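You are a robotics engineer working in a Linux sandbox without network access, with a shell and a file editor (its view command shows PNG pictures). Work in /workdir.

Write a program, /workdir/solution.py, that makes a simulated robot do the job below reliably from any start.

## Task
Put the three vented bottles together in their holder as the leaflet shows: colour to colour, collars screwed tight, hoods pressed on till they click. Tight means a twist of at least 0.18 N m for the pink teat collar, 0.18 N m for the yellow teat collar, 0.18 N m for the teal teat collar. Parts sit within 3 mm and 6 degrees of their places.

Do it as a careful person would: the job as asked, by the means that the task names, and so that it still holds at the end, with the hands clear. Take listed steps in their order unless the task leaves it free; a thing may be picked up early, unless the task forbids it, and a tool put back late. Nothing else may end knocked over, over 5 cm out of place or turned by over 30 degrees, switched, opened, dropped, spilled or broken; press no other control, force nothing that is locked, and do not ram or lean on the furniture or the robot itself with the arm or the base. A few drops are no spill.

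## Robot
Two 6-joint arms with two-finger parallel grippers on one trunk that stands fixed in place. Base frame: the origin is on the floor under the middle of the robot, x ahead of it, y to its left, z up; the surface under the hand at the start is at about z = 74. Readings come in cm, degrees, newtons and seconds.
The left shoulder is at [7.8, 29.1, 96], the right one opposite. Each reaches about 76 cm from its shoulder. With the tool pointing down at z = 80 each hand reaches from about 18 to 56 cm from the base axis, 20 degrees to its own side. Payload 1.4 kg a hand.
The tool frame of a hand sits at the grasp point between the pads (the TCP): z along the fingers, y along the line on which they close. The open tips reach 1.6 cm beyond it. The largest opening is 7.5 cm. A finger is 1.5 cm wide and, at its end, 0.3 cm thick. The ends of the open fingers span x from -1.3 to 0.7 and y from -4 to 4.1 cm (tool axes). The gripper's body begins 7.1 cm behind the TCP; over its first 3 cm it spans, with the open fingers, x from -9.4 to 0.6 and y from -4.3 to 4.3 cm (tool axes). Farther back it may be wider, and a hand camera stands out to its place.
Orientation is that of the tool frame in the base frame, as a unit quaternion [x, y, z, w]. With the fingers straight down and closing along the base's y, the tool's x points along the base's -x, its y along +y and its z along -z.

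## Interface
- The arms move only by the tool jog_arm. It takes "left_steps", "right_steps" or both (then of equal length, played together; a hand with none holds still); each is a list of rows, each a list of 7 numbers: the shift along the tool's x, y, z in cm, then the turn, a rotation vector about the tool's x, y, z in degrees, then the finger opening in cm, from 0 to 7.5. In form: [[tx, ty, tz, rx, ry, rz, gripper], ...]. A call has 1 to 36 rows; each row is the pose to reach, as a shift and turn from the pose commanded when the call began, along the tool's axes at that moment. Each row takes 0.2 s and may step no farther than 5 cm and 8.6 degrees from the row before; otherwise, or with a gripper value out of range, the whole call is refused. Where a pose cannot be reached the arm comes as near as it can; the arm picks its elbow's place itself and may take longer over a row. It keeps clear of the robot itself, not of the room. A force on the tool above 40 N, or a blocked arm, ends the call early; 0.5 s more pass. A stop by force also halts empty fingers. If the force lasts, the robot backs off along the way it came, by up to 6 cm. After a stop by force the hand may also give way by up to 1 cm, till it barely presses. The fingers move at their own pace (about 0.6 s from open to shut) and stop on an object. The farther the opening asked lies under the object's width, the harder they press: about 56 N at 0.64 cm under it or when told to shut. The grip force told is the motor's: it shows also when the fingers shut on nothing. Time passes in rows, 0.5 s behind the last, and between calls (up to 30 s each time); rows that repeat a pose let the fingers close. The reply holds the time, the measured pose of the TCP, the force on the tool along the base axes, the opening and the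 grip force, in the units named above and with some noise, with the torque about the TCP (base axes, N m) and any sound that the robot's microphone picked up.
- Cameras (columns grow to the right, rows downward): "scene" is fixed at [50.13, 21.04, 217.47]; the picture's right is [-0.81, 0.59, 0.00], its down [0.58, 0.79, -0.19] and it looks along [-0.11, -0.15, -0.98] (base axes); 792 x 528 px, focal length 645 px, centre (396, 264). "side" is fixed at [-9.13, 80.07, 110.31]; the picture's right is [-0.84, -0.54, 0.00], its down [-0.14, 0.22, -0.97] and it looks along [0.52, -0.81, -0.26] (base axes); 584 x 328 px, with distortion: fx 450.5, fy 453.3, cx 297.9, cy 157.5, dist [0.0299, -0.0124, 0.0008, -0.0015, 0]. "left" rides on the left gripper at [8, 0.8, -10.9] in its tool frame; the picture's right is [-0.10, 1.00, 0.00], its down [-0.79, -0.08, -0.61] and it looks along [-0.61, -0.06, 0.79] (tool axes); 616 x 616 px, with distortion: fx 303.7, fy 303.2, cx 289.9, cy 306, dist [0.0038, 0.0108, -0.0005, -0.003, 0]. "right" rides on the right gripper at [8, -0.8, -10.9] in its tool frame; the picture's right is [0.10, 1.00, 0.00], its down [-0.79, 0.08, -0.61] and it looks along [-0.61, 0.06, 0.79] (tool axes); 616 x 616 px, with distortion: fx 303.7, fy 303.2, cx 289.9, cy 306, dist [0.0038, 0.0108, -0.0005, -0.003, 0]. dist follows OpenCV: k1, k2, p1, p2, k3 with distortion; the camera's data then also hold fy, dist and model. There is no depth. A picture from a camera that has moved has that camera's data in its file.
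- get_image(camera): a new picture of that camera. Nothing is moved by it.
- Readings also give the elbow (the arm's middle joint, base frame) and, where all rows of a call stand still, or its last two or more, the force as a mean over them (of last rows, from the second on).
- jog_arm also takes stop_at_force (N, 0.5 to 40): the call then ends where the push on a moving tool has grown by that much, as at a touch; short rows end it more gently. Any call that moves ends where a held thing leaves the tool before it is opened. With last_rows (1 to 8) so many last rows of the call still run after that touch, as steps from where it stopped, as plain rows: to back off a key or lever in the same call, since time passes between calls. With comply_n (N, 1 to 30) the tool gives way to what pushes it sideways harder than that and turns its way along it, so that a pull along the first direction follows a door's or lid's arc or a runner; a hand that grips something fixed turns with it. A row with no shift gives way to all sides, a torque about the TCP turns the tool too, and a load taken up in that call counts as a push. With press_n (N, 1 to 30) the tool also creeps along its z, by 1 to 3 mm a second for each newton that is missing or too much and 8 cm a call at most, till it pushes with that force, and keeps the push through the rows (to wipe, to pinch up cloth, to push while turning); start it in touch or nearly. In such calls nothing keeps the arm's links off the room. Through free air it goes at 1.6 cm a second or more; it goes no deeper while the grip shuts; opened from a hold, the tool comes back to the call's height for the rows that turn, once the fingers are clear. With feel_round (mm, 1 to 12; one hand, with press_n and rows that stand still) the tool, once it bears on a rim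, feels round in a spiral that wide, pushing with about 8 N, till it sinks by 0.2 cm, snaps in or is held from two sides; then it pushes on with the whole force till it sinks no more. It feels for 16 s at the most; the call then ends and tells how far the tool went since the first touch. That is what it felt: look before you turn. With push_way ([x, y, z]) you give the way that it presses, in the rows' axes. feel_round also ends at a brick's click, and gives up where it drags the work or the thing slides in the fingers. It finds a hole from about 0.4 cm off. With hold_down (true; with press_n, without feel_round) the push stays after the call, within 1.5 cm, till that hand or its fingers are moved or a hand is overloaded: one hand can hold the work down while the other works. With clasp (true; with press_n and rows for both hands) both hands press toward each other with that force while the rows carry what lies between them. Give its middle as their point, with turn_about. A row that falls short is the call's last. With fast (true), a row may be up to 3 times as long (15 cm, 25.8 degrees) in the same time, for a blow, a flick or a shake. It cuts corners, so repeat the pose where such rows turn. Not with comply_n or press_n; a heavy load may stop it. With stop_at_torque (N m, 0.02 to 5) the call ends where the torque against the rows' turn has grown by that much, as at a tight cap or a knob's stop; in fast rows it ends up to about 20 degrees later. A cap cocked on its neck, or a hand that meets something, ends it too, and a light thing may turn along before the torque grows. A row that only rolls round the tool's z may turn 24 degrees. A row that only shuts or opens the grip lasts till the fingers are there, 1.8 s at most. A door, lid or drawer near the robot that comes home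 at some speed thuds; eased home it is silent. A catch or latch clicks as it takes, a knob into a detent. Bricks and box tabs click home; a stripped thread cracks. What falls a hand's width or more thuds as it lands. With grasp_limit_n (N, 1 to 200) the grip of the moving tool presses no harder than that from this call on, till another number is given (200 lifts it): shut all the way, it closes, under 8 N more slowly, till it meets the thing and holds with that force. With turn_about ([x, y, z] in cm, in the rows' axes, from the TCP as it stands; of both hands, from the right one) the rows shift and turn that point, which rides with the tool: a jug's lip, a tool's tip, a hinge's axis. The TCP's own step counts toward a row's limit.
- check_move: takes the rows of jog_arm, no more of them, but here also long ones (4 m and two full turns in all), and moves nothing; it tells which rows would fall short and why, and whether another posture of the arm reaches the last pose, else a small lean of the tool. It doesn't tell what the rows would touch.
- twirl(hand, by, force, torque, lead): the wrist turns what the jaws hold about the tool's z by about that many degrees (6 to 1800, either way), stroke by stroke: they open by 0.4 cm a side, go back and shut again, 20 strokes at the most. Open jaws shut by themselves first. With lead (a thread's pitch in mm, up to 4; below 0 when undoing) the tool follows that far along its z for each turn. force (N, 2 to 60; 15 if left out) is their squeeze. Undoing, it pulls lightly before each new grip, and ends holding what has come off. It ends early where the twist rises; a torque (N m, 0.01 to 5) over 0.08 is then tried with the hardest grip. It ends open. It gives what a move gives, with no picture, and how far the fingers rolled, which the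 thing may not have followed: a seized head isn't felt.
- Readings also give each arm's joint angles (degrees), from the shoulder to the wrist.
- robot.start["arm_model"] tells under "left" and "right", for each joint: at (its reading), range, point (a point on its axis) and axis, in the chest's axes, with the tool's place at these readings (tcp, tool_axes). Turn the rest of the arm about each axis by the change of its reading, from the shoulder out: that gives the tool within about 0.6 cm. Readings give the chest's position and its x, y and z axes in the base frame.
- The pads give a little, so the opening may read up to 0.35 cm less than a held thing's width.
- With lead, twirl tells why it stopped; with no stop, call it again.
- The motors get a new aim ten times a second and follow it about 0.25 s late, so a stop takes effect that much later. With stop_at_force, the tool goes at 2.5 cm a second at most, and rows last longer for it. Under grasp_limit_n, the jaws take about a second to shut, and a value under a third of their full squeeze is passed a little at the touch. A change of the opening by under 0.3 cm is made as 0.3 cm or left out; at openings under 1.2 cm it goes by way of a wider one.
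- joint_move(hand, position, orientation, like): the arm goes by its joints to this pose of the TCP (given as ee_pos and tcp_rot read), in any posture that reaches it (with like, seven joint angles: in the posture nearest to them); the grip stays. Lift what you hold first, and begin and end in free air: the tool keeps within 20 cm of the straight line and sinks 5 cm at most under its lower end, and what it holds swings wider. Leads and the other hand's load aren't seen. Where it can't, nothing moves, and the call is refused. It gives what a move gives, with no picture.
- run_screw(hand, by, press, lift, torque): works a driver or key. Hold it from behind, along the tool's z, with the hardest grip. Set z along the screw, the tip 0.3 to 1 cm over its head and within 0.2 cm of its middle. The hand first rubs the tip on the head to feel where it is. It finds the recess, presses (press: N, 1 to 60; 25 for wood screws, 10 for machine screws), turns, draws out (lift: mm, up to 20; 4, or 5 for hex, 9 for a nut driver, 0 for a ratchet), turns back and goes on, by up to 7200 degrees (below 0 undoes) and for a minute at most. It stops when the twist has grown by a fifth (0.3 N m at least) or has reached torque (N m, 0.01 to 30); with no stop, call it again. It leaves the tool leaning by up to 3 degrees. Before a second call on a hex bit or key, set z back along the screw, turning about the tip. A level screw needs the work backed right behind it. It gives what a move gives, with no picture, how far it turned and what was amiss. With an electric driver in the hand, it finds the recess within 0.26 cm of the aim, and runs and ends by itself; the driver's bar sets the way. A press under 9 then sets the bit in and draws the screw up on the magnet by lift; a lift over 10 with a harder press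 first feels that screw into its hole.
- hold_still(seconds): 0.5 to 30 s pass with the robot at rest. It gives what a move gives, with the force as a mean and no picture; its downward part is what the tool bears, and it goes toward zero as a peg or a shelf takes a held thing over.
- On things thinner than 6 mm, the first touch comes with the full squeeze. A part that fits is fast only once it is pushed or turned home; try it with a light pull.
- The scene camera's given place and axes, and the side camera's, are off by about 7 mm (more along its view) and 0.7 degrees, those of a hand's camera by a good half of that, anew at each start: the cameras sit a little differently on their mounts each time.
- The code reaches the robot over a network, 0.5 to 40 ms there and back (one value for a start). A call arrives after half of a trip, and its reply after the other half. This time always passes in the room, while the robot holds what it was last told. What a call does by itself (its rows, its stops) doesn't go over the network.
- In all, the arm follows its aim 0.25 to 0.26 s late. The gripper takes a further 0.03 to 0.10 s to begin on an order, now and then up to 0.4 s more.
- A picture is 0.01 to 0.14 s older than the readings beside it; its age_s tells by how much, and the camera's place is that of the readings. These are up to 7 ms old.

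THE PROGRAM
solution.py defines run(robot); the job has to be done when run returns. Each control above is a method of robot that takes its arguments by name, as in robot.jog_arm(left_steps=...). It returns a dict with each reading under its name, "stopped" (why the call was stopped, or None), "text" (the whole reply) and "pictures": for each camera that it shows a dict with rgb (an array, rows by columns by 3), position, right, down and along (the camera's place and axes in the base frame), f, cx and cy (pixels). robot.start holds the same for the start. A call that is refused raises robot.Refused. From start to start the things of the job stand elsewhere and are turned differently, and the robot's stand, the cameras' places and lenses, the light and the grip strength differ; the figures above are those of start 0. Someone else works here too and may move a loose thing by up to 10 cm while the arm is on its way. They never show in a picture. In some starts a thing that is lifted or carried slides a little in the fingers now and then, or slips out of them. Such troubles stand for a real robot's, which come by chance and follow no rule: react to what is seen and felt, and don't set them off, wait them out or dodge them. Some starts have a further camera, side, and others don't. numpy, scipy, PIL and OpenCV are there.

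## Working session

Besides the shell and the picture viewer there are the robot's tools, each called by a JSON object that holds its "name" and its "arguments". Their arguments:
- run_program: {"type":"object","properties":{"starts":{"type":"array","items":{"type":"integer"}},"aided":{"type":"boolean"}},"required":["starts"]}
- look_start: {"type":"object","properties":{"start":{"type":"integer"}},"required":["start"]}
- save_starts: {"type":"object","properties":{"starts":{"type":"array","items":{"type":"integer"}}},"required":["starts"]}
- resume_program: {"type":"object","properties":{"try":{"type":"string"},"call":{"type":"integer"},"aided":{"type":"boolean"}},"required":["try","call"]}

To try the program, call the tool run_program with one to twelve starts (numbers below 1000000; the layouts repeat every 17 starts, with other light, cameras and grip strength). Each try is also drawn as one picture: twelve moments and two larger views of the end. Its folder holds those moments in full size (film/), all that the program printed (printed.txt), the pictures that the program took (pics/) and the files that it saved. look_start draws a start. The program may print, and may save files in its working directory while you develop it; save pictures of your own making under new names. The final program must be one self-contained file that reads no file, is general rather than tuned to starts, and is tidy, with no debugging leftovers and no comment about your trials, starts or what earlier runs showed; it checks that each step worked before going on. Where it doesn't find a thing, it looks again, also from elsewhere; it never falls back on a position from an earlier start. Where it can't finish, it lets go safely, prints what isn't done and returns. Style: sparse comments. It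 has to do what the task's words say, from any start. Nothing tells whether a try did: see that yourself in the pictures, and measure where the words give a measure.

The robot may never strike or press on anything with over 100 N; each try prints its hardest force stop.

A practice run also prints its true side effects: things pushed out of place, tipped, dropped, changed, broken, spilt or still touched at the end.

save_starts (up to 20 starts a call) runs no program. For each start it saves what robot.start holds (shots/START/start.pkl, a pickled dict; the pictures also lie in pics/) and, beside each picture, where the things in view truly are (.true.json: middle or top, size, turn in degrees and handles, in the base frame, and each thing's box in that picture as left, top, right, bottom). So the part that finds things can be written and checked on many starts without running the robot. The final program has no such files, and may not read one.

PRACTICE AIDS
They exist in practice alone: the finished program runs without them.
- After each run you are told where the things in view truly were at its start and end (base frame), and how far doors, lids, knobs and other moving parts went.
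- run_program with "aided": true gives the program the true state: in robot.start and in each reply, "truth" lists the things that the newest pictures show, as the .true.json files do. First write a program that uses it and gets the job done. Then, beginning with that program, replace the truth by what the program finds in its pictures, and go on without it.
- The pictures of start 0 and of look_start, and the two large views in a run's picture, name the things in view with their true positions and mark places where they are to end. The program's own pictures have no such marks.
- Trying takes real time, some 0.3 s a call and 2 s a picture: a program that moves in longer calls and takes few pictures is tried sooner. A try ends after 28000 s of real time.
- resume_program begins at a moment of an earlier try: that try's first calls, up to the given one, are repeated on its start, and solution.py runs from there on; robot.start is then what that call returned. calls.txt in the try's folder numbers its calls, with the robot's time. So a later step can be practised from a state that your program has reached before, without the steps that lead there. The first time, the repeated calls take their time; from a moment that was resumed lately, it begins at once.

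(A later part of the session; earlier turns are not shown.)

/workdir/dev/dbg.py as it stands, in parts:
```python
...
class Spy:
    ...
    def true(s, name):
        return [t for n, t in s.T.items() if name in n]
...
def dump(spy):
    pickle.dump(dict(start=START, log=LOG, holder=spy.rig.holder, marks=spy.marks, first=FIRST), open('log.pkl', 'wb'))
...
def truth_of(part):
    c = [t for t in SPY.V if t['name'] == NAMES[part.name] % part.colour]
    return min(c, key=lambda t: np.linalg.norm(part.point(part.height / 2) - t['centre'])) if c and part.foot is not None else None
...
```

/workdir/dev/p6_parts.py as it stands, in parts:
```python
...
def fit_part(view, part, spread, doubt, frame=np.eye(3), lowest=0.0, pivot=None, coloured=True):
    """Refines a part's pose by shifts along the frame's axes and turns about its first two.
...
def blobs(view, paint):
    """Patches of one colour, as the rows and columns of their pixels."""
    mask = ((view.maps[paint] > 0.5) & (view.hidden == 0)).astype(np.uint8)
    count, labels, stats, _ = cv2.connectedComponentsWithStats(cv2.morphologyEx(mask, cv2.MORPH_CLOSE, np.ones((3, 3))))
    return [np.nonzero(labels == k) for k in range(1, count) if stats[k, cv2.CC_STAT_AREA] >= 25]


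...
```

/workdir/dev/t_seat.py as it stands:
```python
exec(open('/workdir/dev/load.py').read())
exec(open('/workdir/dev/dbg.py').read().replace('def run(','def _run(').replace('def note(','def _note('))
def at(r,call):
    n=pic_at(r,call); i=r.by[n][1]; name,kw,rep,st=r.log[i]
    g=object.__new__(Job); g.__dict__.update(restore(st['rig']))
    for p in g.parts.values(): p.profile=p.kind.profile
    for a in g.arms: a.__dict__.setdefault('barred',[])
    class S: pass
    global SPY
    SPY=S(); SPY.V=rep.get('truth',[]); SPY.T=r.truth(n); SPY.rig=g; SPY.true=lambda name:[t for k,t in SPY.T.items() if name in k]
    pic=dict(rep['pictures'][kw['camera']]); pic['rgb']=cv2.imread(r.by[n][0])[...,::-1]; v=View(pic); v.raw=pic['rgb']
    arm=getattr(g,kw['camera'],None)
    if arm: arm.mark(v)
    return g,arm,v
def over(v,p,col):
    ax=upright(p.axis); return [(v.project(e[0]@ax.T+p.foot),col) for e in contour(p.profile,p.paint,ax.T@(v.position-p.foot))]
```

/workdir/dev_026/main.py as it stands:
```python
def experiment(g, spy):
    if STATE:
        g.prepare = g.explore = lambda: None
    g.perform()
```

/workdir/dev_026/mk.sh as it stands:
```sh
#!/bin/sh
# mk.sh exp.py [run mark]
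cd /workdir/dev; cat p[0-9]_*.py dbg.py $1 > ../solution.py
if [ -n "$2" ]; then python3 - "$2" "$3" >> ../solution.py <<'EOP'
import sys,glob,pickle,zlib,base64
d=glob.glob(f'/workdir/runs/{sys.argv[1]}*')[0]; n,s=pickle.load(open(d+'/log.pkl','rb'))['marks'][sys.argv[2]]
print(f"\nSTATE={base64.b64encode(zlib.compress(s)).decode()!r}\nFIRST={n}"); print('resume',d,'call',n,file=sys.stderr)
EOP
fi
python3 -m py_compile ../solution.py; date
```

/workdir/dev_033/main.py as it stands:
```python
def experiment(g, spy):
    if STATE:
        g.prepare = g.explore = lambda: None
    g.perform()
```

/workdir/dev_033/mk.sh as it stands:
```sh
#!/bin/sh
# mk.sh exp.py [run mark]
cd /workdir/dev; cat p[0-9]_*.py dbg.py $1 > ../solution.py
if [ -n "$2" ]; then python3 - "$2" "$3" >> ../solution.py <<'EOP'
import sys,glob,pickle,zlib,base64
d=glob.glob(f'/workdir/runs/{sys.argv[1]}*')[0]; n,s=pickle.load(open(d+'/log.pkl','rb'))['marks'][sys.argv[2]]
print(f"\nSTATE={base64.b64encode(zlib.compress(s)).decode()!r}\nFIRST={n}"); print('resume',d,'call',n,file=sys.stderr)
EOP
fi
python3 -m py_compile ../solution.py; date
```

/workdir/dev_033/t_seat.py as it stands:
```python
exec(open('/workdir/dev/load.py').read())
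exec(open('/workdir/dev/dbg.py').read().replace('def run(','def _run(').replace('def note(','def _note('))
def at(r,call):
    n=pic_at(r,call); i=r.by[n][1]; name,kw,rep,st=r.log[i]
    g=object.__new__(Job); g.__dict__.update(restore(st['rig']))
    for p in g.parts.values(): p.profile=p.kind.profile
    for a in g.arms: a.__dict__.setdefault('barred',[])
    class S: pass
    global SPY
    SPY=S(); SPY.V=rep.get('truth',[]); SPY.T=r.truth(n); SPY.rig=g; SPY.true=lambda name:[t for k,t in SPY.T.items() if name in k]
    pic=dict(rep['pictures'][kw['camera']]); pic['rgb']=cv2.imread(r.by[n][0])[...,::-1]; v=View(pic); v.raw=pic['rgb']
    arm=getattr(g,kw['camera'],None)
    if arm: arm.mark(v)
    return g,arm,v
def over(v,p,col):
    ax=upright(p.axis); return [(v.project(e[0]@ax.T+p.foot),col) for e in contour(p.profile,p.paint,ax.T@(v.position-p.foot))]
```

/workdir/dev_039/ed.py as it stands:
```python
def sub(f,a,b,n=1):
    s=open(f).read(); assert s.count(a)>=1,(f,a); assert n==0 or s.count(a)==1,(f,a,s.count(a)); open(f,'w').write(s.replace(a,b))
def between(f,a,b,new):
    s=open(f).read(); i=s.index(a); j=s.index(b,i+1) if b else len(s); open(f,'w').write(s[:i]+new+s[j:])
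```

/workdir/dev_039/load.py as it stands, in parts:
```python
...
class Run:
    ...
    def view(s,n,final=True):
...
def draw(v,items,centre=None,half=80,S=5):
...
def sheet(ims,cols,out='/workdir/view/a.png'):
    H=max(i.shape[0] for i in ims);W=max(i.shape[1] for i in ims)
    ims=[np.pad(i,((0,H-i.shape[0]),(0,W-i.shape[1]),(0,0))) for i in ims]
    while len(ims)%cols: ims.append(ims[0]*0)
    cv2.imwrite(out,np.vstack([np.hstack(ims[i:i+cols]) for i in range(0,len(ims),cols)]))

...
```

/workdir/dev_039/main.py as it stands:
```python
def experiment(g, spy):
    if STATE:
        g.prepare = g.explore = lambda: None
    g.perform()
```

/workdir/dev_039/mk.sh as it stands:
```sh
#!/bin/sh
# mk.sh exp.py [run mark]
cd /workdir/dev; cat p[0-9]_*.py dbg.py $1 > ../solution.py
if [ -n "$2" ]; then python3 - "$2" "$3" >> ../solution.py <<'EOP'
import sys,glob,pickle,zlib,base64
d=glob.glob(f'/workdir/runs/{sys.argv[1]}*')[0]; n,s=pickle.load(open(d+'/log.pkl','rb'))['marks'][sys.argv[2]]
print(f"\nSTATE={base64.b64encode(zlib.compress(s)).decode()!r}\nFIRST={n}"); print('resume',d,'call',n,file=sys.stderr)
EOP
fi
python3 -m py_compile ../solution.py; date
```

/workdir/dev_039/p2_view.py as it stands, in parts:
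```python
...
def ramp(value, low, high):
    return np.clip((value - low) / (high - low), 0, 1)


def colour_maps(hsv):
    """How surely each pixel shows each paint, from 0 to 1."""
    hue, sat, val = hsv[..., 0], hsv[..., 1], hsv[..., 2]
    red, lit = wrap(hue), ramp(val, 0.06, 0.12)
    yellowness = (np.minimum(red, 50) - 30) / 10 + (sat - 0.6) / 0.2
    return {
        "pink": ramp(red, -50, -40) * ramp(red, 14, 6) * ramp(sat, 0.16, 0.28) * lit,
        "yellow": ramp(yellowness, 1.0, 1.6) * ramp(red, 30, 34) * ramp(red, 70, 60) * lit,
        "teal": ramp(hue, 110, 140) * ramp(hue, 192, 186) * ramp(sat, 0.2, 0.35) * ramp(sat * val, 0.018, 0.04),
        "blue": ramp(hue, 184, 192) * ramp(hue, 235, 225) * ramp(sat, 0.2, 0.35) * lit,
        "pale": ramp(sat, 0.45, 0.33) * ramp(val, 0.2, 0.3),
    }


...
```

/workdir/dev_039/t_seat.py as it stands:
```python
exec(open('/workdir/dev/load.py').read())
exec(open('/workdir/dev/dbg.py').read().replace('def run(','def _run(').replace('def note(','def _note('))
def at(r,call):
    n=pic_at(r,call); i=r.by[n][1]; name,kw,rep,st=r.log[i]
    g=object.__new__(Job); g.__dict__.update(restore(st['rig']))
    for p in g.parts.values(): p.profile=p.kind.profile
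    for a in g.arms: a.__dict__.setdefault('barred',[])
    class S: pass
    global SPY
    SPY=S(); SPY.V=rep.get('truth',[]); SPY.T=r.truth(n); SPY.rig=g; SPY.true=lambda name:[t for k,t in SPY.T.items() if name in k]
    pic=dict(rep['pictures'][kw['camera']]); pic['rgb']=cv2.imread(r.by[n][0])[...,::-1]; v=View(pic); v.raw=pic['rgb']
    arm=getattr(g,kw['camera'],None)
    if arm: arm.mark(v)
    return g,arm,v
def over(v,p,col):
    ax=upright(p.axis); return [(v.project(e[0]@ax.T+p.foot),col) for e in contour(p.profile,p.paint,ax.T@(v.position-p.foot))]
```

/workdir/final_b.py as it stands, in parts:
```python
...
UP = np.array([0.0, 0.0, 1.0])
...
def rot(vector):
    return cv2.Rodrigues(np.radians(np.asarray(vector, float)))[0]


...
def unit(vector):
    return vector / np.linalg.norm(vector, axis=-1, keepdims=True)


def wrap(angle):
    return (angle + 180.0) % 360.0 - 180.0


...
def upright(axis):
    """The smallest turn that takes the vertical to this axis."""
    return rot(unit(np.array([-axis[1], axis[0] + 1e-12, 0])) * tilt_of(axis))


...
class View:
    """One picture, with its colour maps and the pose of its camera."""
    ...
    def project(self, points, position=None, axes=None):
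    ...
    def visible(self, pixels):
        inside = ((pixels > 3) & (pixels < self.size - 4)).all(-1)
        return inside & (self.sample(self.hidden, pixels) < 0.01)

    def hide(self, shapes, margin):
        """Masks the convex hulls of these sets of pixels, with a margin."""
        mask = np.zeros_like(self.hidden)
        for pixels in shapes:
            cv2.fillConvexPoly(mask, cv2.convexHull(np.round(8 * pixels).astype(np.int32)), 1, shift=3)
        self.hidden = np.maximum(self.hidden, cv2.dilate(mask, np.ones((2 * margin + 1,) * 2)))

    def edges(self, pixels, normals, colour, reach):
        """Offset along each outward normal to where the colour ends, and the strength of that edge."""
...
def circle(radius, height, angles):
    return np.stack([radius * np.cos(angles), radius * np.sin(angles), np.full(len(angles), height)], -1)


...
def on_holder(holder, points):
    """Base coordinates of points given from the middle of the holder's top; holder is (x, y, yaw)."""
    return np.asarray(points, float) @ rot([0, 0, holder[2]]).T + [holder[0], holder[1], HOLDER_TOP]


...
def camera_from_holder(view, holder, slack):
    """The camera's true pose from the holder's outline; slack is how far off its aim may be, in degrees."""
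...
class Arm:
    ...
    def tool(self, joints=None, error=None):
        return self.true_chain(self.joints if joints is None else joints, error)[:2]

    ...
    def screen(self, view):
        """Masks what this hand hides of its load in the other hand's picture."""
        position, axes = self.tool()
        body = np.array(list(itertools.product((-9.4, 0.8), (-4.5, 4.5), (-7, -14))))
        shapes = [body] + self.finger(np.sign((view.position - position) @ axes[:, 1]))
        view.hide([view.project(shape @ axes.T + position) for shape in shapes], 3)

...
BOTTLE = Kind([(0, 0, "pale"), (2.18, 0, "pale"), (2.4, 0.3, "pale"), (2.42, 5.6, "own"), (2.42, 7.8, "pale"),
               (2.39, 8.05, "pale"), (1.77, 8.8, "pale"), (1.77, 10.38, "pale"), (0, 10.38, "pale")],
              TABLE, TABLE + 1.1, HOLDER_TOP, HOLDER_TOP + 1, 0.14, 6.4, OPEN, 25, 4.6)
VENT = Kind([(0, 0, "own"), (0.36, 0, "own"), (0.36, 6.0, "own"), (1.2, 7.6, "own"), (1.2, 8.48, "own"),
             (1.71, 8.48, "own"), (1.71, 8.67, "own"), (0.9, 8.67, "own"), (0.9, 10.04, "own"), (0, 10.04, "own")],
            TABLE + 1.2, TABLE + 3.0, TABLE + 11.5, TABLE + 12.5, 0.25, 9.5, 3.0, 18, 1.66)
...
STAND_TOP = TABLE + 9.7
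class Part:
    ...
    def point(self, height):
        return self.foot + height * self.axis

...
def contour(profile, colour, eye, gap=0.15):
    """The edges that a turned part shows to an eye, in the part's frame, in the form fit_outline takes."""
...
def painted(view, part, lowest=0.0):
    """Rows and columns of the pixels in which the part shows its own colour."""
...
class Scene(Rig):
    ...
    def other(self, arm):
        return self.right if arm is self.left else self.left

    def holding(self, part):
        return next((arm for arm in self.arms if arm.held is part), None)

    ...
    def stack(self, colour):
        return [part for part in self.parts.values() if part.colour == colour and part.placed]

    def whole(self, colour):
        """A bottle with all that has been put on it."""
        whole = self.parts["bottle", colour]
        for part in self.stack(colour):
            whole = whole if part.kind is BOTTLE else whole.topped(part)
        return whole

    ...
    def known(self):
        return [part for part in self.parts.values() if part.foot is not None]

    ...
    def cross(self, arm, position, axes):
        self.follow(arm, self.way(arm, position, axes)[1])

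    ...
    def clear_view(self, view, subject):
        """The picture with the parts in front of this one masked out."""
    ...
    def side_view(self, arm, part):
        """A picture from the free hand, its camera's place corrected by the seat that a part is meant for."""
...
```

View /workdir/view/a.png

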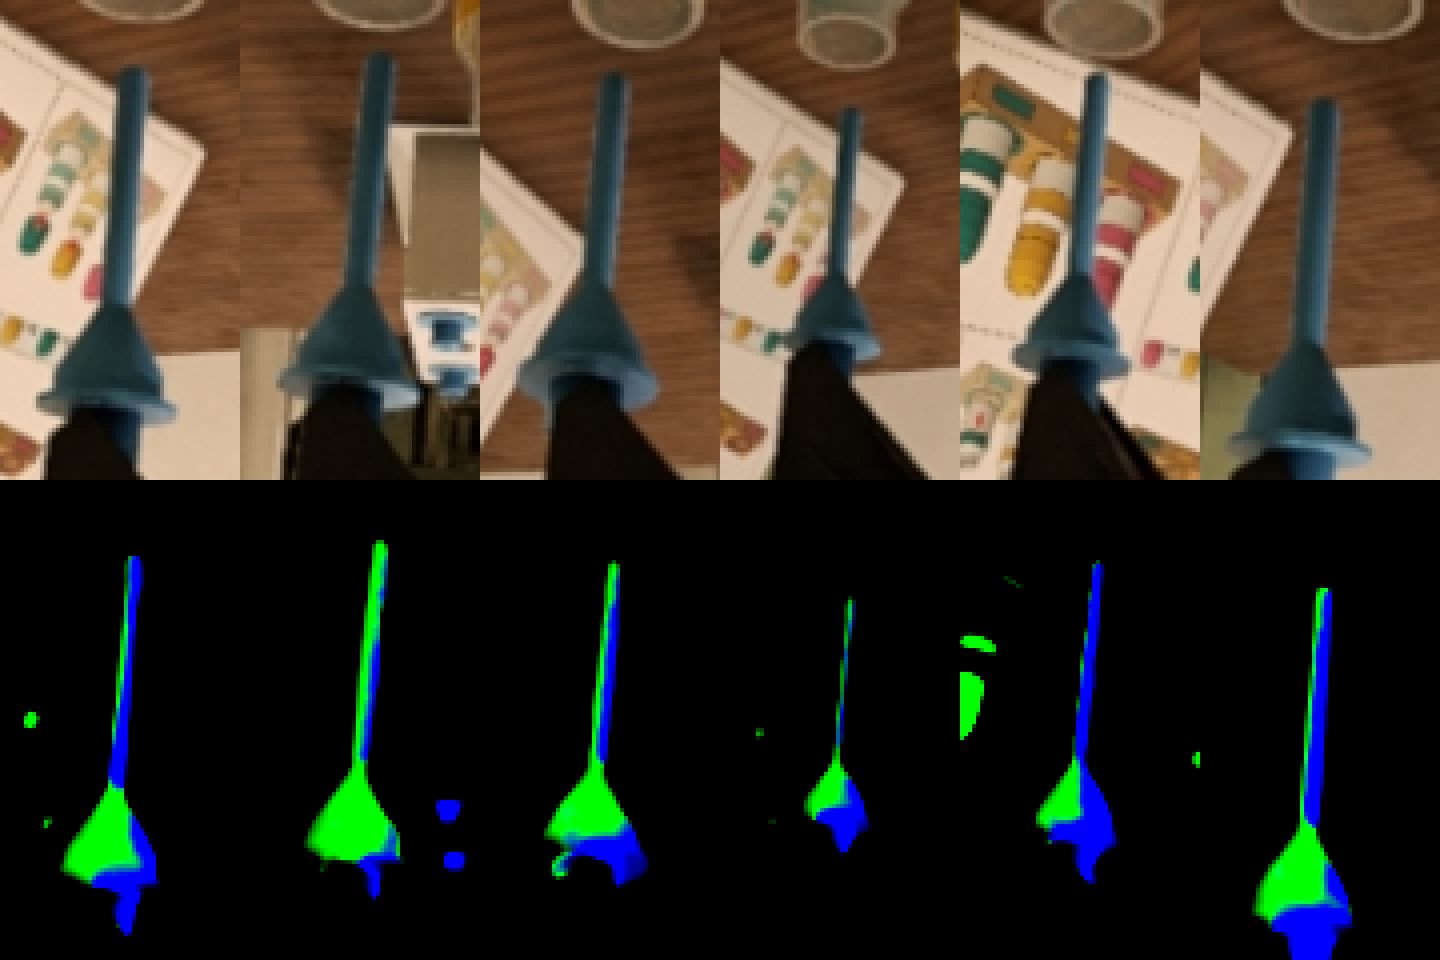

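```bash
cd /workdir/dev; nproc; ls /workdir/runs/*/log.pkl | sed 's/.*runs\/\(...\).*/\1/' | uniq -c | tr '\n' ';'; cat > t_hue.py <<'E'
exec(open('/workdir/dev/t_seat.py').read())
from multiprocessing import Pool
cv2.setNumThreads(1)
def job(d):
    out=[]
    try: r=Run(d)
    except Exception as e: return out
    for n,(f,i) in r.by.items():
        name,kw,rep,st=r.log[i]
        if kw['camera'] not in ('left','right') or not st.get('rig'): continue
        try: g,arm,v=at(r,i+1+r.L['first'])
        except Exception as e: continue
        if g.holder is None: continue
        cam=kw['camera']
        # gripper body colour
        body=v.rgb[480:540,240:380].reshape(-1,3).mean(0)
        o=g.other(arm)
        if o.held: o.screen(v)
        for p in g.known():
            if np.linalg.norm(p.point(p.height/2)-v.position)>40: continue
            if p.placed and p.kind is not BOTTLE and p is not g.stack(p.colour)[-1]: continue
            if p.kind is VENT and p.placed: continue
            if (p.point(p.height/2)-v.position)@v.axes[:,2]<6: continue
            w=g.clear_view(v,p)
            if p.kind is BOTTLE and len(g.stack(p.colour))>1: continue
            px=painted(w,p,STAND_TOP if p.kind is VENT and not g.holding(p) else 0)
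            if len(px[0])<80: continue
            m=np.zeros(v.hidden.shape,np.uint8); m[px]=1; m=cv2.erode(m,np.ones((3,3)))
            h=v.hsv[m>0]
            if len(h)<30: continue
            hue=wrap(h[:,0]) if p.paint=='pink' else h[:,0]
            out.append((d.split('/')[-1],n,cam,p.name,p.paint,'side' if o.held is p else 'front' if arm.held is p else 'free',np.percentile(hue,[25,50,75]),np.median(h[:,1]),np.median(h[:,2]),v.maps[p.paint][px].mean(),body))
    return out
if __name__=='__main__':
    ds=sorted(os.path.dirname(f) for k in ('032','033','037','039','043') for f in glob.glob(f'/workdir/runs/{k}_*/log.pkl'))
    with Pool(os.cpu_count()) as P: R=sum(P.map(job,ds,1),[])
    pickle.dump(R,open('hue.pkl','wb')); print(len(R))
E
time timeout 560 python3 t_hue.py
```

```text
2
      1 003;      1 004;      1 006;      1 007;      1 008;      1 009;      1 010;      1 011;      1 012;      1 013;      1 014;      1 015;      1 016;      1 017;      1 018;      4 019;     12 020;      1 021;      1 022;      5 023;     12 024;      6 026;      1 028;      1 029;      1 031;     12 032;     12 033;      1 034;      1 035;      1 036;     12 037;     12 039;      1 040;      1 041;      1 042;     12 043;21523
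real	3m22.431s
user	6m13.448s
sys	0m11.420s
```

```bash
cd /workdir/dev; cat > t_a.py <<'E'
import pickle,numpy as np,collections
np.set_printoptions(precision=2,suppress=True,linewidth=200)
R=pickle.load(open('hue.pkl','rb'))
G=collections.defaultdict(list)
for r in R: G[r[3],r[4],r[5]].append(r)
for k in sorted(G):
    g=G[k]; C=collections.defaultdict(list)
    for r in g: C[r[0],r[2]].append([*r[6],r[7],r[8],r[9]])
    M=np.array([np.median(v,0) for v in C.values()])
    print(k,len(M),'h25',np.percentile(M[:,0],[0,5,50]).round(),'h75',np.percentile(M[:,2],[50,95,100]).round(),'sat',np.percentile(M[:,3],[0,5,50]),'val',np.percentile(M[:,4],[0,50,100]),'fill',np.percentile(M[:,5],[0,5,50]))
E
python3 t_a.py
```

```text
('bottle', 'pink', 'free') 118 h25 [-34. -23. -11.] h75 [-4.  6. 19.] sat [0.38 0.44 0.55] val [0.47 0.65 0.91] fill [0.58 0.77 0.88]
('bottle', 'pink', 'front') 59 h25 [-29. -25. -18.] h75 [-14.  -7.  -5.] sat [0.36 0.4  0.5 ] val [0.63 0.76 0.95] fill [0.94 0.95 0.98]
('bottle', 'pink', 'side') 59 h25 [-19. -15.  -2.] h75 [ 6. 15. 18.] sat [0.45 0.46 0.54] val [0.46 0.57 0.76] fill [0.56 0.63 0.75]
('bottle', 'teal', 'free') 114 h25 [142. 149. 163.] h75 [172. 177. 179.] sat [0.61 0.69 0.77] val [0.16 0.34 0.63] fill [0.74 0.77 0.87]
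('bottle', 'teal', 'front') 57 h25 [116. 168. 174.] h75 [176. 180. 180.] sat [0.73 0.75 0.79] val [0.38 0.52 0.71] fill [0.75 0.95 0.98]
('bottle', 'teal', 'side') 57 h25 [ 48.  72. 139.] h75 [167. 178. 180.] sat [0.3  0.44 0.6 ] val [0.23 0.37 0.56] fill [0.47 0.54 0.67]
('bottle', 'yellow', 'free') 117 h25 [34. 37. 42.] h75 [44. 51. 52.] sat [0.78 0.81 0.89] val [0.38 0.65 0.91] fill [0.62 0.77 0.88]
('bottle', 'yellow', 'front') 58 h25 [40. 40. 47.] h75 [48. 52. 54.] sat [0.79 0.81 0.86] val [0.68 0.79 0.97] fill [0.93 0.95 0.97]
('bottle', 'yellow', 'side') 58 h25 [35. 36. 40.] h75 [42. 49. 51.] sat [0.7  0.74 0.84] val [0.41 0.55 0.81] fill [0.53 0.6  0.69]
('collar', 'pink', 'free') 118 h25 [-28. -25. -14.] h75 [-7.  2. 36.] sat [0.38 0.43 0.53] val [0.45 0.69 0.9 ] fill [0.25 0.85 0.91]
('collar', 'pink', 'front') 59 h25 [-25. -22.  -9.] h75 [-5.  0.  1.] sat [0.45 0.49 0.59] val [0.34 0.5  0.85] fill [0.85 0.88 0.92]
('collar', 'pink', 'side') 59 h25 [-27. -25. -15.] h75 [-8.  6. 15.] sat [0.35 0.36 0.46] val [0.53 0.75 0.87] fill [0.65 0.73 0.87]
('collar', 'teal', 'free') 115 h25 [ 28. 141. 165.] h75 [174. 179. 181.] sat [0.37 0.74 0.78] val [0.19 0.36 0.62] fill [0.01 0.7  0.87]
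('collar', 'teal', 'front') 55 h25 [151. 152. 162.] h75 [166. 176. 178.] sat [0.79 0.8  0.84] val [0.16 0.25 0.4 ] fill [0.86 0.88 0.91]
('collar', 'teal', 'side') 55 h25 [119. 154. 165.] h75 [174. 179. 187.] sat [0.5  0.58 0.65] val [0.37 0.48 0.73] fill [0.62 0.67 0.76]
('collar', 'yellow', 'free') 118 h25 [35. 37. 42.] h75 [45. 51. 52.] sat [0.72 0.81 0.87] val [0.36 0.66 0.88] fill [0.53 0.75 0.86]
('collar', 'yellow', 'front') 58 h25 [35. 35. 39.] h75 [43. 48. 50.] sat [0.84 0.86 0.92] val [0.35 0.55 0.81] fill [0.84 0.88 0.93]
('collar', 'yellow', 'side') 58 h25 [35. 40. 44.] h75 [47. 51. 53.] sat [0.71 0.75 0.8 ] val [0.52 0.75 0.93] fill [0.66 0.75 0.85]
('hood', 'pink', 'free') 118 h25 [-27. -23. -14.] h75 [-7.  6. 25.] sat [0.39 0.43 0.53] val [0.45 0.68 0.91] fill [0.63 0.74 0.93]
('hood', 'pink', 'front') 59 h25 [-26. -21.  -5.] h75 [-1.  2.  3.] sat [0.42 0.49 0.59] val [0.34 0.49 0.81] fill [0.82 0.85 0.88]
('hood', 'pink', 'side') 59 h25 [-28. -26. -15.] h75 [-4. 10. 16.] sat [0.31 0.35 0.46] val [0.54 0.75 0.91] fill [0.64 0.68 0.79]
('hood', 'teal', 'free') 115 h25 [ 25. 162. 170.] h75 [175. 179. 181.] sat [0.65 0.73 0.78] val [0.26 0.41 0.65] fill [0.59 0.82 0.9 ]
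('hood', 'teal', 'front') 54 h25 [142. 149. 160.] h75 [166. 177. 177.] sat [0.74 0.76 0.82] val [0.19 0.27 0.41] fill [0.8  0.82 0.85]
('hood', 'teal', 'side') 54 h25 [ 66. 100. 143.] h75 [173. 179. 181.] sat [0.5  0.51 0.58] val [0.3  0.49 0.73] fill [0.56 0.58 0.66]
('hood', 'yellow', 'free') 117 h25 [37. 39. 43.] h75 [47. 52. 54.] sat [0.77 0.82 0.88] val [0.4  0.71 0.94] fill [0.84 0.92 0.95]
('hood', 'yellow', 'front') 58 h25 [35. 36. 40.] h75 [43. 49. 51.] sat [0.84 0.85 0.91] val [0.4  0.56 0.8 ] fill [0.78 0.81 0.85]
('hood', 'yellow', 'side') 58 h25 [38. 40. 45.] h75 [48. 53. 54.] sat [0.63 0.7  0.77] val [0.59 0.78 0.96] fill [0.61 0.66 0.76]
('vent', 'blue', 'free') 118 h25 [ 48. 155. 199.] h75 [206. 209. 211.] sat [0.09 0.4  0.49] val [0.35 0.61 0.88] fill [0.21 0.58 0.69]
('vent', 'blue', 'front') 59 h25 [196. 198. 201.] h75 [205. 208. 210.] sat [0.43 0.46 0.52] val [0.53 0.71 0.89] fill [0.78 0.82 0.88]
('vent', 'blue', 'side') 59 h25 [ 28.  37. 121.] h75 [200. 205. 207.] sat [0.35 0.36 0.44] val [0.26 0.36 0.54] fill [0.37 0.44 0.55]
```

```bash
cd /workdir/dev; cat > t_a.py <<'E'
import glob,re,numpy as np,collections
np.set_printoptions(precision=2,suppress=True,linewidth=200)
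G=collections.defaultdict(list)
for k in ('032','033','037','039','043'):
  for f in glob.glob(f'/workdir/runs/{k}_*/notes.txt'):
    s=f.split('/')[-2]
    for l in open(f):
        m=re.match(r'\[(\d+)\] +(pick|check) (.*?) \[.*?\] (?:\S+ )?([01]\.\d+)( ERR|\s*$)',l)
        if m: G[m[2],'vent' if 'vent' in m[3] else m[3]].append((float(m[4]),s,m[1]))
        m=re.match(r'\[(\d+)\] +(stack) (\w+) .*\] ([01]\.\d+)( ERR|\s*$)',l)
        if m: G[m[2],m[3]].append((float(m[4]),s,m[1]))
        m=re.match(r'\[(\d+)\] +(meet|holder|side holder) .*\] ([01]\.\d+)( ERR|\s*$)',l)
        if m: G[m[2],''].append((float(m[3]),s,m[1]))
        m=re.match(r'\[(\d+)\] +held (.*?) \[.*?\] \[.*?\] \[(.*?)\]',l)
        if m: G['held','vent' if 'vent' in m[2] else m[2]].append((max(map(float,m[3].split(','))),s,m[1]))
for k in sorted(G):
    q=np.array([g[0] for g in G[k]]); print(k,len(q),np.percentile(q,[0,1,5,50]),[f'{g[1][:3]}/{g[1][9:]}/{g[2]}' for g in sorted(G[k])[:2]])
E
python3 t_a.py; cat t_held.py
```

```text
('check', 'pink bottle') 237 [0.17 0.74 0.77 0.83] ['039/106/309', '032/68/273']
('check', 'pink collar') 118 [0.78 0.79 0.82 0.87] ['032/71/221', '039/108/292']
('check', 'pink hood') 176 [0.52 0.54 0.62 0.72] ['032/68/529', '039/108/580']
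('check', 'teal bottle') 222 [0.75 0.75 0.78 0.84] ['032/69/67', '039/99/87']
('check', 'teal collar') 110 [0.75 0.77 0.81 0.88] ['039/111/443', '033/77/436']
('check', 'teal hood') 162 [0.64 0.64 0.66 0.72] ['032/70/565', '037/93/611']
('check', 'vent') 346 [0.63 0.65 0.69 0.8 ] ['033/89/202', '039/102/213']
('check', 'yellow bottle') 240 [0.74 0.75 0.78 0.83] ['043/119/142', '032/69/90']
('check', 'yellow collar') 116 [0.8  0.82 0.86 0.89] ['043/119/626', '037/91/336']
('check', 'yellow hood') 174 [0.61 0.62 0.65 0.74] ['037/97/572', '032/68/569']
('held', 'pink bottle') 283 [1.24 1.35 1.42 1.65] ['043/119/157', '032/74/108']
('held', 'pink collar') 146 [1.18 1.21 1.31 1.5 ] ['037/91/238', '039/102/231']
('held', 'pink hood') 139 [0.98 1.15 1.32 1.57] ['032/68/463', '039/102/497']
('held', 'teal bottle') 259 [1.32 1.34 1.43 1.62] ['032/72/54', '033/84/76']
('held', 'teal collar') 128 [1.05 1.12 1.2  1.4 ] ['037/91/413', '032/74/374']
('held', 'teal hood') 110 [1.25 1.27 1.35 1.57] ['032/70/548', '032/70/558']
('held', 'vent') 386 [1.21 1.31 1.45 1.66] ['032/72/395', '032/72/226']
('held', 'yellow bottle') 298 [1.26 1.37 1.43 1.64] ['039/105/101', '037/97/104']
('held', 'yellow collar') 153 [1.2  1.21 1.29 1.49] ['039/106/860', '039/106/873']
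('held', 'yellow hood') 116 [1.26 1.31 1.4  1.6 ] ['039/103/576', '032/72/749']
('holder', '') 3400 [0.   0.   0.46 0.89] ['032/66/127', '032/68/461']
('meet', '') 173 [0.35 0.36 0.46 0.62] ['032/73/311', '032/73/426']
('pick', 'pink bottle') 67 [0.02 0.03 0.04 0.9 ] ['039/106/463', '039/106/343']
('pick', 'pink collar') 87 [0.65 0.65 0.66 0.86] ['043/116/226', '043/125/648']
('pick', 'pink hood') 73 [0.74 0.82 0.9  0.96] ['039/96/559', '043/119/798']
('pick', 'teal bottle') 160 [0. 0. 0. 0.] ['043/109/62', '043/109/72']
('pick', 'teal collar') 85 [0.13 0.15 0.68 0.86] ['033/84/393', '037/87/416']
('pick', 'teal hood') 56 [0.91 0.92 0.94 1.  ] ['033/82/613', '033/77/595']
('pick', 'vent') 191 [0.09 0.52 0.56 0.71] ['032/72/341', '043/125/612']
('pick', 'yellow bottle') 119 [0.   0.   0.   0.82] ['043/119/111', '043/122/102']
('pick', 'yellow collar') 108 [0.   0.06 0.13 0.82] ['043/109/375', '043/118/422']
('pick', 'yellow hood') 59 [0.9  0.91 0.93 0.97] ['033/89/578', '039/111/565']
('side holder', '') 2839 [0.51 0.54 0.61 0.88] ['032/66/481', '032/70/565']
('stack', 'pink') 1337 [0.65 0.71 0.74 0.81] ['037/93/252', '033/89/265']
('stack', 'teal') 1255 [0.62 0.69 0.72 0.8 ] ['039/111/442', '033/82/445']
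('stack', 'yellow') 1311 [0.66 0.69 0.72 0.8 ] ['037/88/332', '032/68/157']
exec(open('/workdir/dev/load.py').read())
r=Run('017')
ims=[]
def over(v,p,col,lowest=0):
    ax=upright(p.axis); return [(v.project(e[0]@ax.T+p.foot),col) for e in contour(p.kind.profile,p.paint,ax.T@(v.position-p.foot))]
for n,name,c in ((65,'bottle','teal'),(82,'bottle','yellow'),(167,'collar','pink')):
    n=min(r.by,key=lambda k:abs(r.by[k][1]+1-n))
    v=r.view(n); T={t['name']:t for t in r.log[r.by[n][1]][2]['truth']}
    t=T[{'bottle':c+' vented bottle','collar':c+' teat collar'}[name]]; h=r.truth(n)['bottle holder']; g=r.log[r.by[n][1]][3]['holder']
    ctr=on_holder(g,(np.array(t['centre'])-on_holder([*h['centre'][:2],h['yaw']],[0,0,0]))@rot([0,0,h['yaw']]))
    p=Part(name,c); p=p.at(ctr-UP*(p.height/2+.05))
    f,q=fit_part(v,p,[.5,.5,.5,4,4],.5)
    print(n,f.point(f.height/2)-p.point(p.height/2),f.axis,q,'tool',v.tool[1].T@(f.point(f.kind.pinch)-v.tool[0]),v.tool[1].T@(p.point(p.kind.pinch)-v.tool[0]))
    ims.append(draw(v,over(v,p,(0,255,0))+over(v,f,(0,0,255)),v.project(p.point(p.height/2)),110,2))
    ims.append(cv2.resize(np.ascontiguousarray(v.raw[...,::-1]),(440,440)))
sheet(ims[0::2]+ims[1::2],3)
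```

```bash
cd /workdir/dev; cp -r /workdir/dev /workdir/dev_044 2>/dev/null; cat > t_e.py <<'E'
from ed import *
sub('p2_view.py','''"blue": ramp(hue, 184, 192) *''','''"blue": ramp(hue, 150, 172) *''')
sub('p6_parts.py','''    mask = ((view.maps[paint] > 0.5) & (view.hidden == 0)).astype(np.uint8)
''','''    share = view.maps[paint] - (paint == "blue") * view.maps["teal"]  # the blue map reaches into teal, as blue does in shade
    mask = ((share > 0.5) & (view.hidden == 0)).astype(np.uint8)
''')
E
python3 t_e.py
cat > t_a.py <<'E'
exec(open('/workdir/dev/t_seat.py').read())
import re
from multiprocessing import Pool
cv2.setNumThreads(1)
def note(*a): pass
def old(v):
    w=copy.copy(v); w.maps=dict(v.maps); hue,sat,val=v.hsv.transpose(2,0,1)
    w.maps['blue']=ramp(hue, 184, 192) * ramp(hue, 235, 225) * ramp(sat, 0.2, 0.35) * ramp(val, 0.06, 0.12); return w
def job(d):
    r=Run(d); out=[]
    for l in open(d+'/notes.txt'):
        m=re.match(r'\[(\d+)\] +held vent',l)
        if not m: continue
        n=int(m[1]); g,helper,v=at(r,n); arm=g.other(helper); part=arm.held
        if part is None: continue
        g.look=lambda a:v; helper.parked=False
        side=g.clear_view(g.side_view(arm,part),part)
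        position,axes=arm.tool(); pivot,across=position+axes[:,2],axes[:,1]
        frame=np.stack([unit(np.cross(across, part.axis)), across, part.axis], 1)
        res=[fit_part(w,part,[0.5,0.01,0.6,0.05,6],0.7,frame,pivot=pivot) for w in (old(side),side)]
        t=truth_of(res[1][0]); e=[]
        for s,q in res:
            h=SPY.true('holder')[0]; gg=g.holder
            p=on_holder([*h['centre'][:2],h['yaw']],(s.point(s.height/2)-on_holder(gg,[0,0,0]))@rot([0,0,gg[2]]))
            e.append(np.linalg.norm((p-t['centre'])[:2]) if t else np.nan)
        out.append((res[0][1],res[1][1],np.linalg.norm(res[0][0].foot-res[1][0].foot),*e,int(d.split('start')[-1]),n))
    return out
if __name__=='__main__':
    ds=sorted(os.path.dirname(f) for k in ('032','033','037','039') for f in glob.glob(f'/workdir/runs/{k}_*/log.pkl'))
    with Pool(2) as P: R=np.array(sum(P.map(job,ds,1),[]))
    np.set_printoptions(precision=3)
    print(len(R)); print(np.nanpercentile(R[:,:5],[0,1,5,50,95,99,100],axis=0)); print(R[np.argsort(R[:,0])[:6]])
E
time python3 t_a.py
```

```text
312
[[0.592 0.613 0.    0.005 0.005]
 [0.692 0.7   0.    0.015 0.015]
 [0.731 0.743 0.    0.028 0.028]
 [0.855 0.857 0.    0.111 0.111]
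 [0.92  0.922 0.006 0.33  0.33 ]
 [0.932 0.932 0.015 0.403 0.403]
 [0.953 0.96  0.019 0.417 0.417]]
[[  0.592   0.613   0.015   0.111   0.111  72.    395.   ]
 [  0.675   0.825   0.003   0.132   0.133  73.    122.   ]
 [  0.687   0.716   0.016   0.023   0.025  72.    366.   ]
 [  0.692   0.692   0.001   0.108   0.107  72.    402.   ]
 [  0.694   0.757   0.012   0.413   0.413  72.    315.   ]
 [  0.698   0.698   0.      0.125   0.125  88.    184.   ]]
real	0m19.011s
user	0m36.275s
sys	0m0.681s
```

```bash
cd /workdir/dev; cat > t_a.py <<'E'
exec(open('/workdir/dev/t_seat.py').read())
import json
def old(v):
    w=copy.copy(v); w.maps=dict(v.maps); hue,sat,val=v.hsv.transpose(2,0,1)
    w.maps['blue']=ramp(hue, 184, 192) * ramp(hue, 235, 225) * ramp(sat, 0.2, 0.35) * ramp(val, 0.06, 0.12); return w
D='/workdir/runs/044_start134/pics/'; H=np.array([43.5,0.2,-62.]); ims=[]
for n in ('182_right','199_right','234_right','298_right','250_right','265_right'):
    j=json.load(open(D+n+'.json')); j['rgb']=cv2.imread(D+n+'.png')[...,::-1]; v=View(j); v.raw=j['rgb']
    c=camera_from_holder(v,H,11)
    if c is None: print(n,'no cam'); continue
    v.position,v.axes=c[:2]
    best=max((fit_part(v,Part('vent','teal').at(on_holder(H,[8,0,0])*[1,1,0]+[dx,0,z]),[1,.3,1,1,5],1,coloured=False) for z in (86,87,88,89) for dx in (-1,0,1)),key=lambda f:f[1])[0]
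    print(n,best.foot,[round(fit_part(w,best,[.5,.01,.6,.05,6],.7)[1],2) for w in (old(v),v)])
    ims.append(draw(v,over(v,best,(0,255,0)),v.project(best.point(5)),70,3))
for run,call in (('032_start73',311),('032_start73',426)):
    r=Run(run); g,helper,v=at(r,call); arm=g.other(helper); arm.screen(v); whole=g.whole(arm.held.colour)
    for drop in (0,1.2):
        s,q=fit_part(v,whole.at(whole.foot-drop*UP,whole.axis),[1,1,1,3,3],1.2); print(q,fit_part(v,whole.at(whole.foot-drop*UP,whole.axis),[1,1,1,3,3],1.2,coloured=False)[1],v.maps[s.paint][painted(v,s)].mean())
        if not drop: ims.append(draw(v,over(v,s,(0,255,0)),v.project(s.point(6)),210,1))
sheet(ims,4)
E
python3 t_a.py
```

```text
182_right [47.22 -6.68 87.71] [np.float64(0.18), np.float64(0.4)]
199_right no cam
234_right [47.6  -6.87 87.64] [np.float64(0.17), np.float64(0.39)]
298_right [46.92 -6.7  88.08] [np.float64(0.17), np.float64(0.35)]
250_right [47.42 -6.76 87.06] [np.float64(0.33), np.float64(0.46)]
265_right [47.59 -6.58 86.23] [np.float64(0.25), np.float64(0.43)]
0.5457063711911357 0.5457063711911357 0.60497427
0.13302294302869727 0.27546296296296297 0.2897441
0.5038537276934272 0.5342465753424658 0.56586653
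0.15974901707002545 0.24010554089709762 0.399197
```

View /workdir/view/a.png

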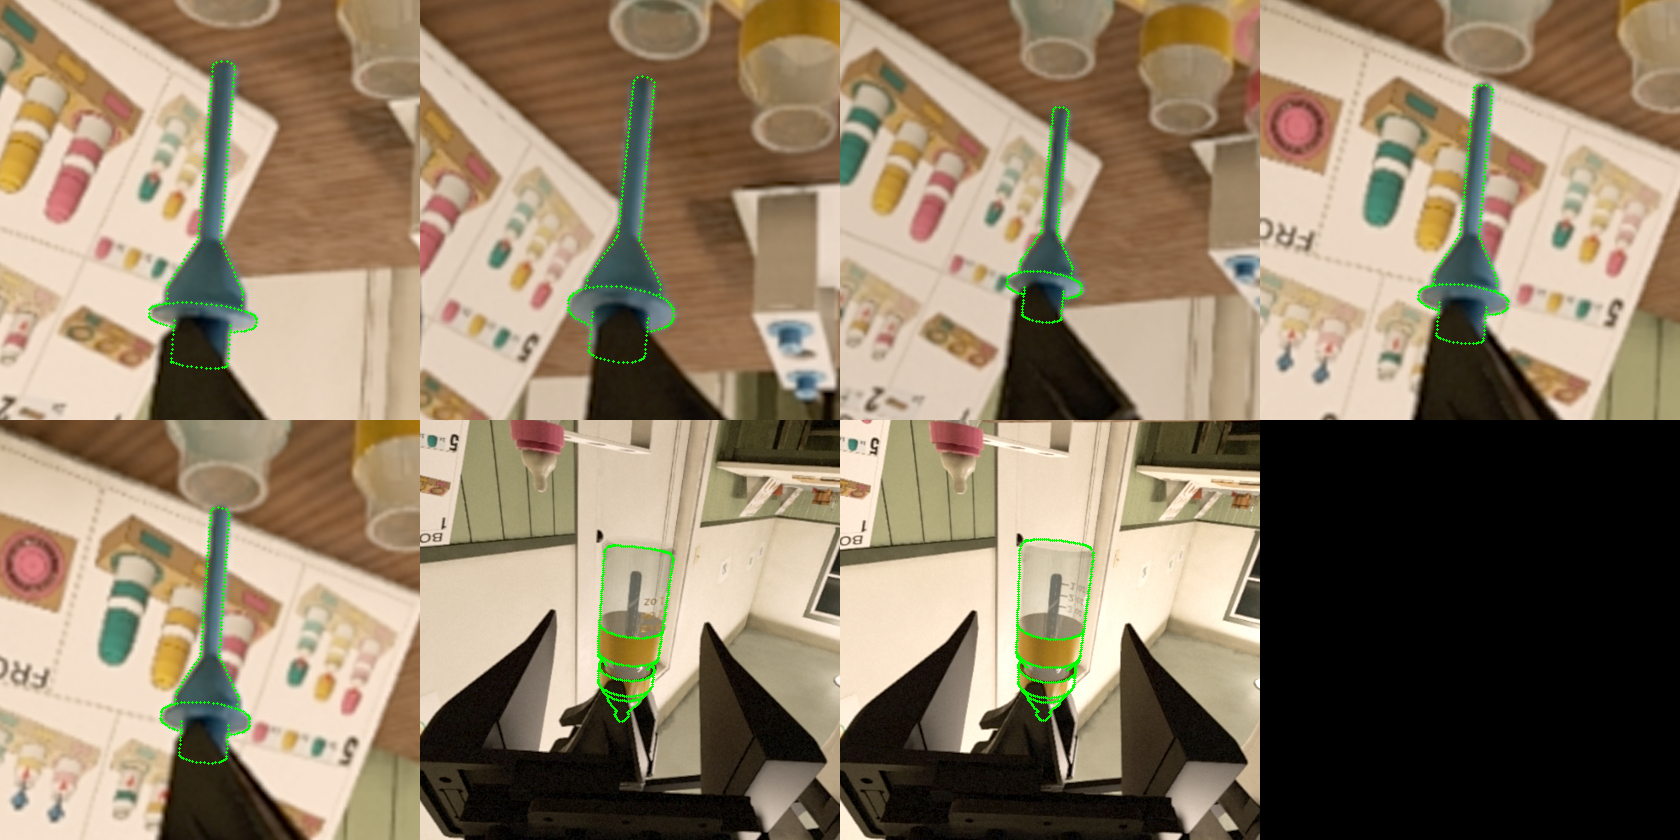

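```bash
cd /workdir/dev; cat > t_a.py <<'E'
exec(open('/workdir/dev/t_seat.py').read())
import json
D='/workdir/runs/044_start134/pics/'; H=np.array([43.5,0.2,-62.]); ims=[]
def variant(v,f):
    w=copy.copy(v); w.maps=dict(v.maps); w.maps['blue']=f(v,*v.hsv.transpose(2,0,1)).astype(np.float32); return w
V={'new':lambda v,h,s,b:v.maps['blue'],
   'sat':lambda v,h,s,b:ramp(h,150,172)*ramp(h,235,225)*ramp(s,.08,.2)*ramp(b,.06,.12),
   'sat2':lambda v,h,s,b:ramp(h,130,160)*ramp(h,240,228)*ramp(s,.1,.22)*ramp(b,.06,.12)}
for n in ('182_right','234_right','298_right','250_right','265_right'):
    j=json.load(open(D+n+'.json')); j['rgb']=cv2.imread(D+n+'.png')[...,::-1]; v=View(j); v.raw=j['rgb']
    v.position,v.axes=camera_from_holder(v,H,11)[:2]
    best=max((fit_part(v,Part('vent','teal').at(on_holder(H,[8,0,0])*[1,1,0]+[dx,0,z]),[1,.3,1,1,5],1,coloured=False) for z in (86,87,88,89) for dx in (-1,0,1)),key=lambda f:f[1])[0]
    v.hide([v.project(np.array([circle(2.2,z,np.arange(0,6.3,.5)) for z in (9.6,11)]).reshape(-1,3)+best.foot)],0)
    for k,f in V.items():
        w=variant(v,f); s,q=fit_part(w,best,[.5,.01,.6,.05,6],.7,coloured=False); print(n,k,round(q,2),w.maps['blue'][painted(w,s)].mean().round(2),end=' | ')
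    print()
    w=variant(v,V['sat']); items=[]
    ax=upright(best.axis)
    for pts,tan,out,col in contour(best.profile,best.paint,ax.T@(v.position-best.foot)):
        px=v.project(pts@ax.T+best.foot); al=v.project((pts+.01*tan)@ax.T+best.foot)-px; nr=unit(al[:,::-1]*[1,-1]); nr*=np.where(((v.project((pts+.01*out)@ax.T+best.foot)-px)*nr).sum(1)<0,-1,1)[:,None]
        o,s=v.edges(px,nr,col,2); ok=v.visible(px)
        items+=[((px+o[:,None]*nr)[ok&(s>3)&(abs(o)<1.2)],(0,255,0)),((px+o[:,None]*nr)[ok&(s>3)&(abs(o)>=1.2)],(0,255,255)),(px[ok&(s<=3)],(0,0,255))]
    ims.append(draw(v,items,v.project(best.point(5)),60,6)[:,200:520])
sheet(ims,5)
E
python3 t_a.py; for k in 033 037 039 043; do grep -h " meet " /workdir/runs/${k}_*/notes.txt | sed 's/.*\] \(0\.[0-9]*\) ERR.*/\1/' | sort | head -5 | tr '\n' ' '; echo; done
```

```text
182_right new 0.62 0.5 | 182_right sat 0.73 0.61 | 182_right sat2 0.72 0.61 | 
234_right new 0.67 0.52 | 234_right sat 0.73 0.66 | 234_right sat2 0.7 0.66 | 
298_right new 0.78 0.37 | 298_right sat 0.77 0.54 | 298_right sat2 0.76 0.53 | 
250_right new 0.74 0.5 | 250_right sat 0.73 0.62 | 250_right sat2 0.74 0.62 | 
265_right new 0.73 0.49 | 265_right sat 0.78 0.61 | 265_right sat2 0.76 0.61 | 
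0.53 0.53 0.53 0.55 0.56 
0.5 0.54 0.56 0.56 0.57 
0.44 0.49 0.5 0.51 0.53 
0.5 0.53 0.53 0.54 0.54 
```

View /workdir/view/a.png

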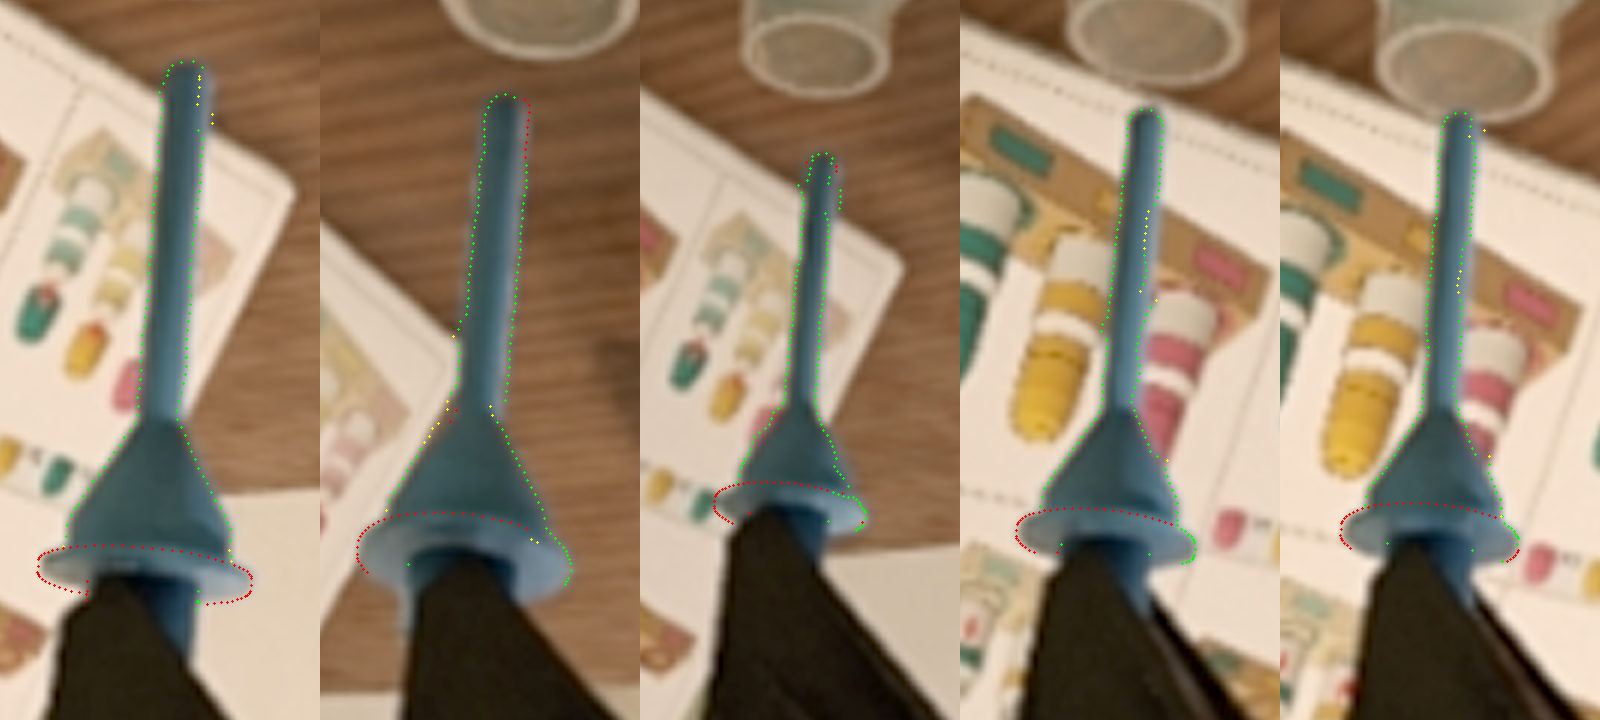

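```bash
cd /workdir/dev; ./mk.sh main.py
```

```text
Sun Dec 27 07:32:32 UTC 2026
```

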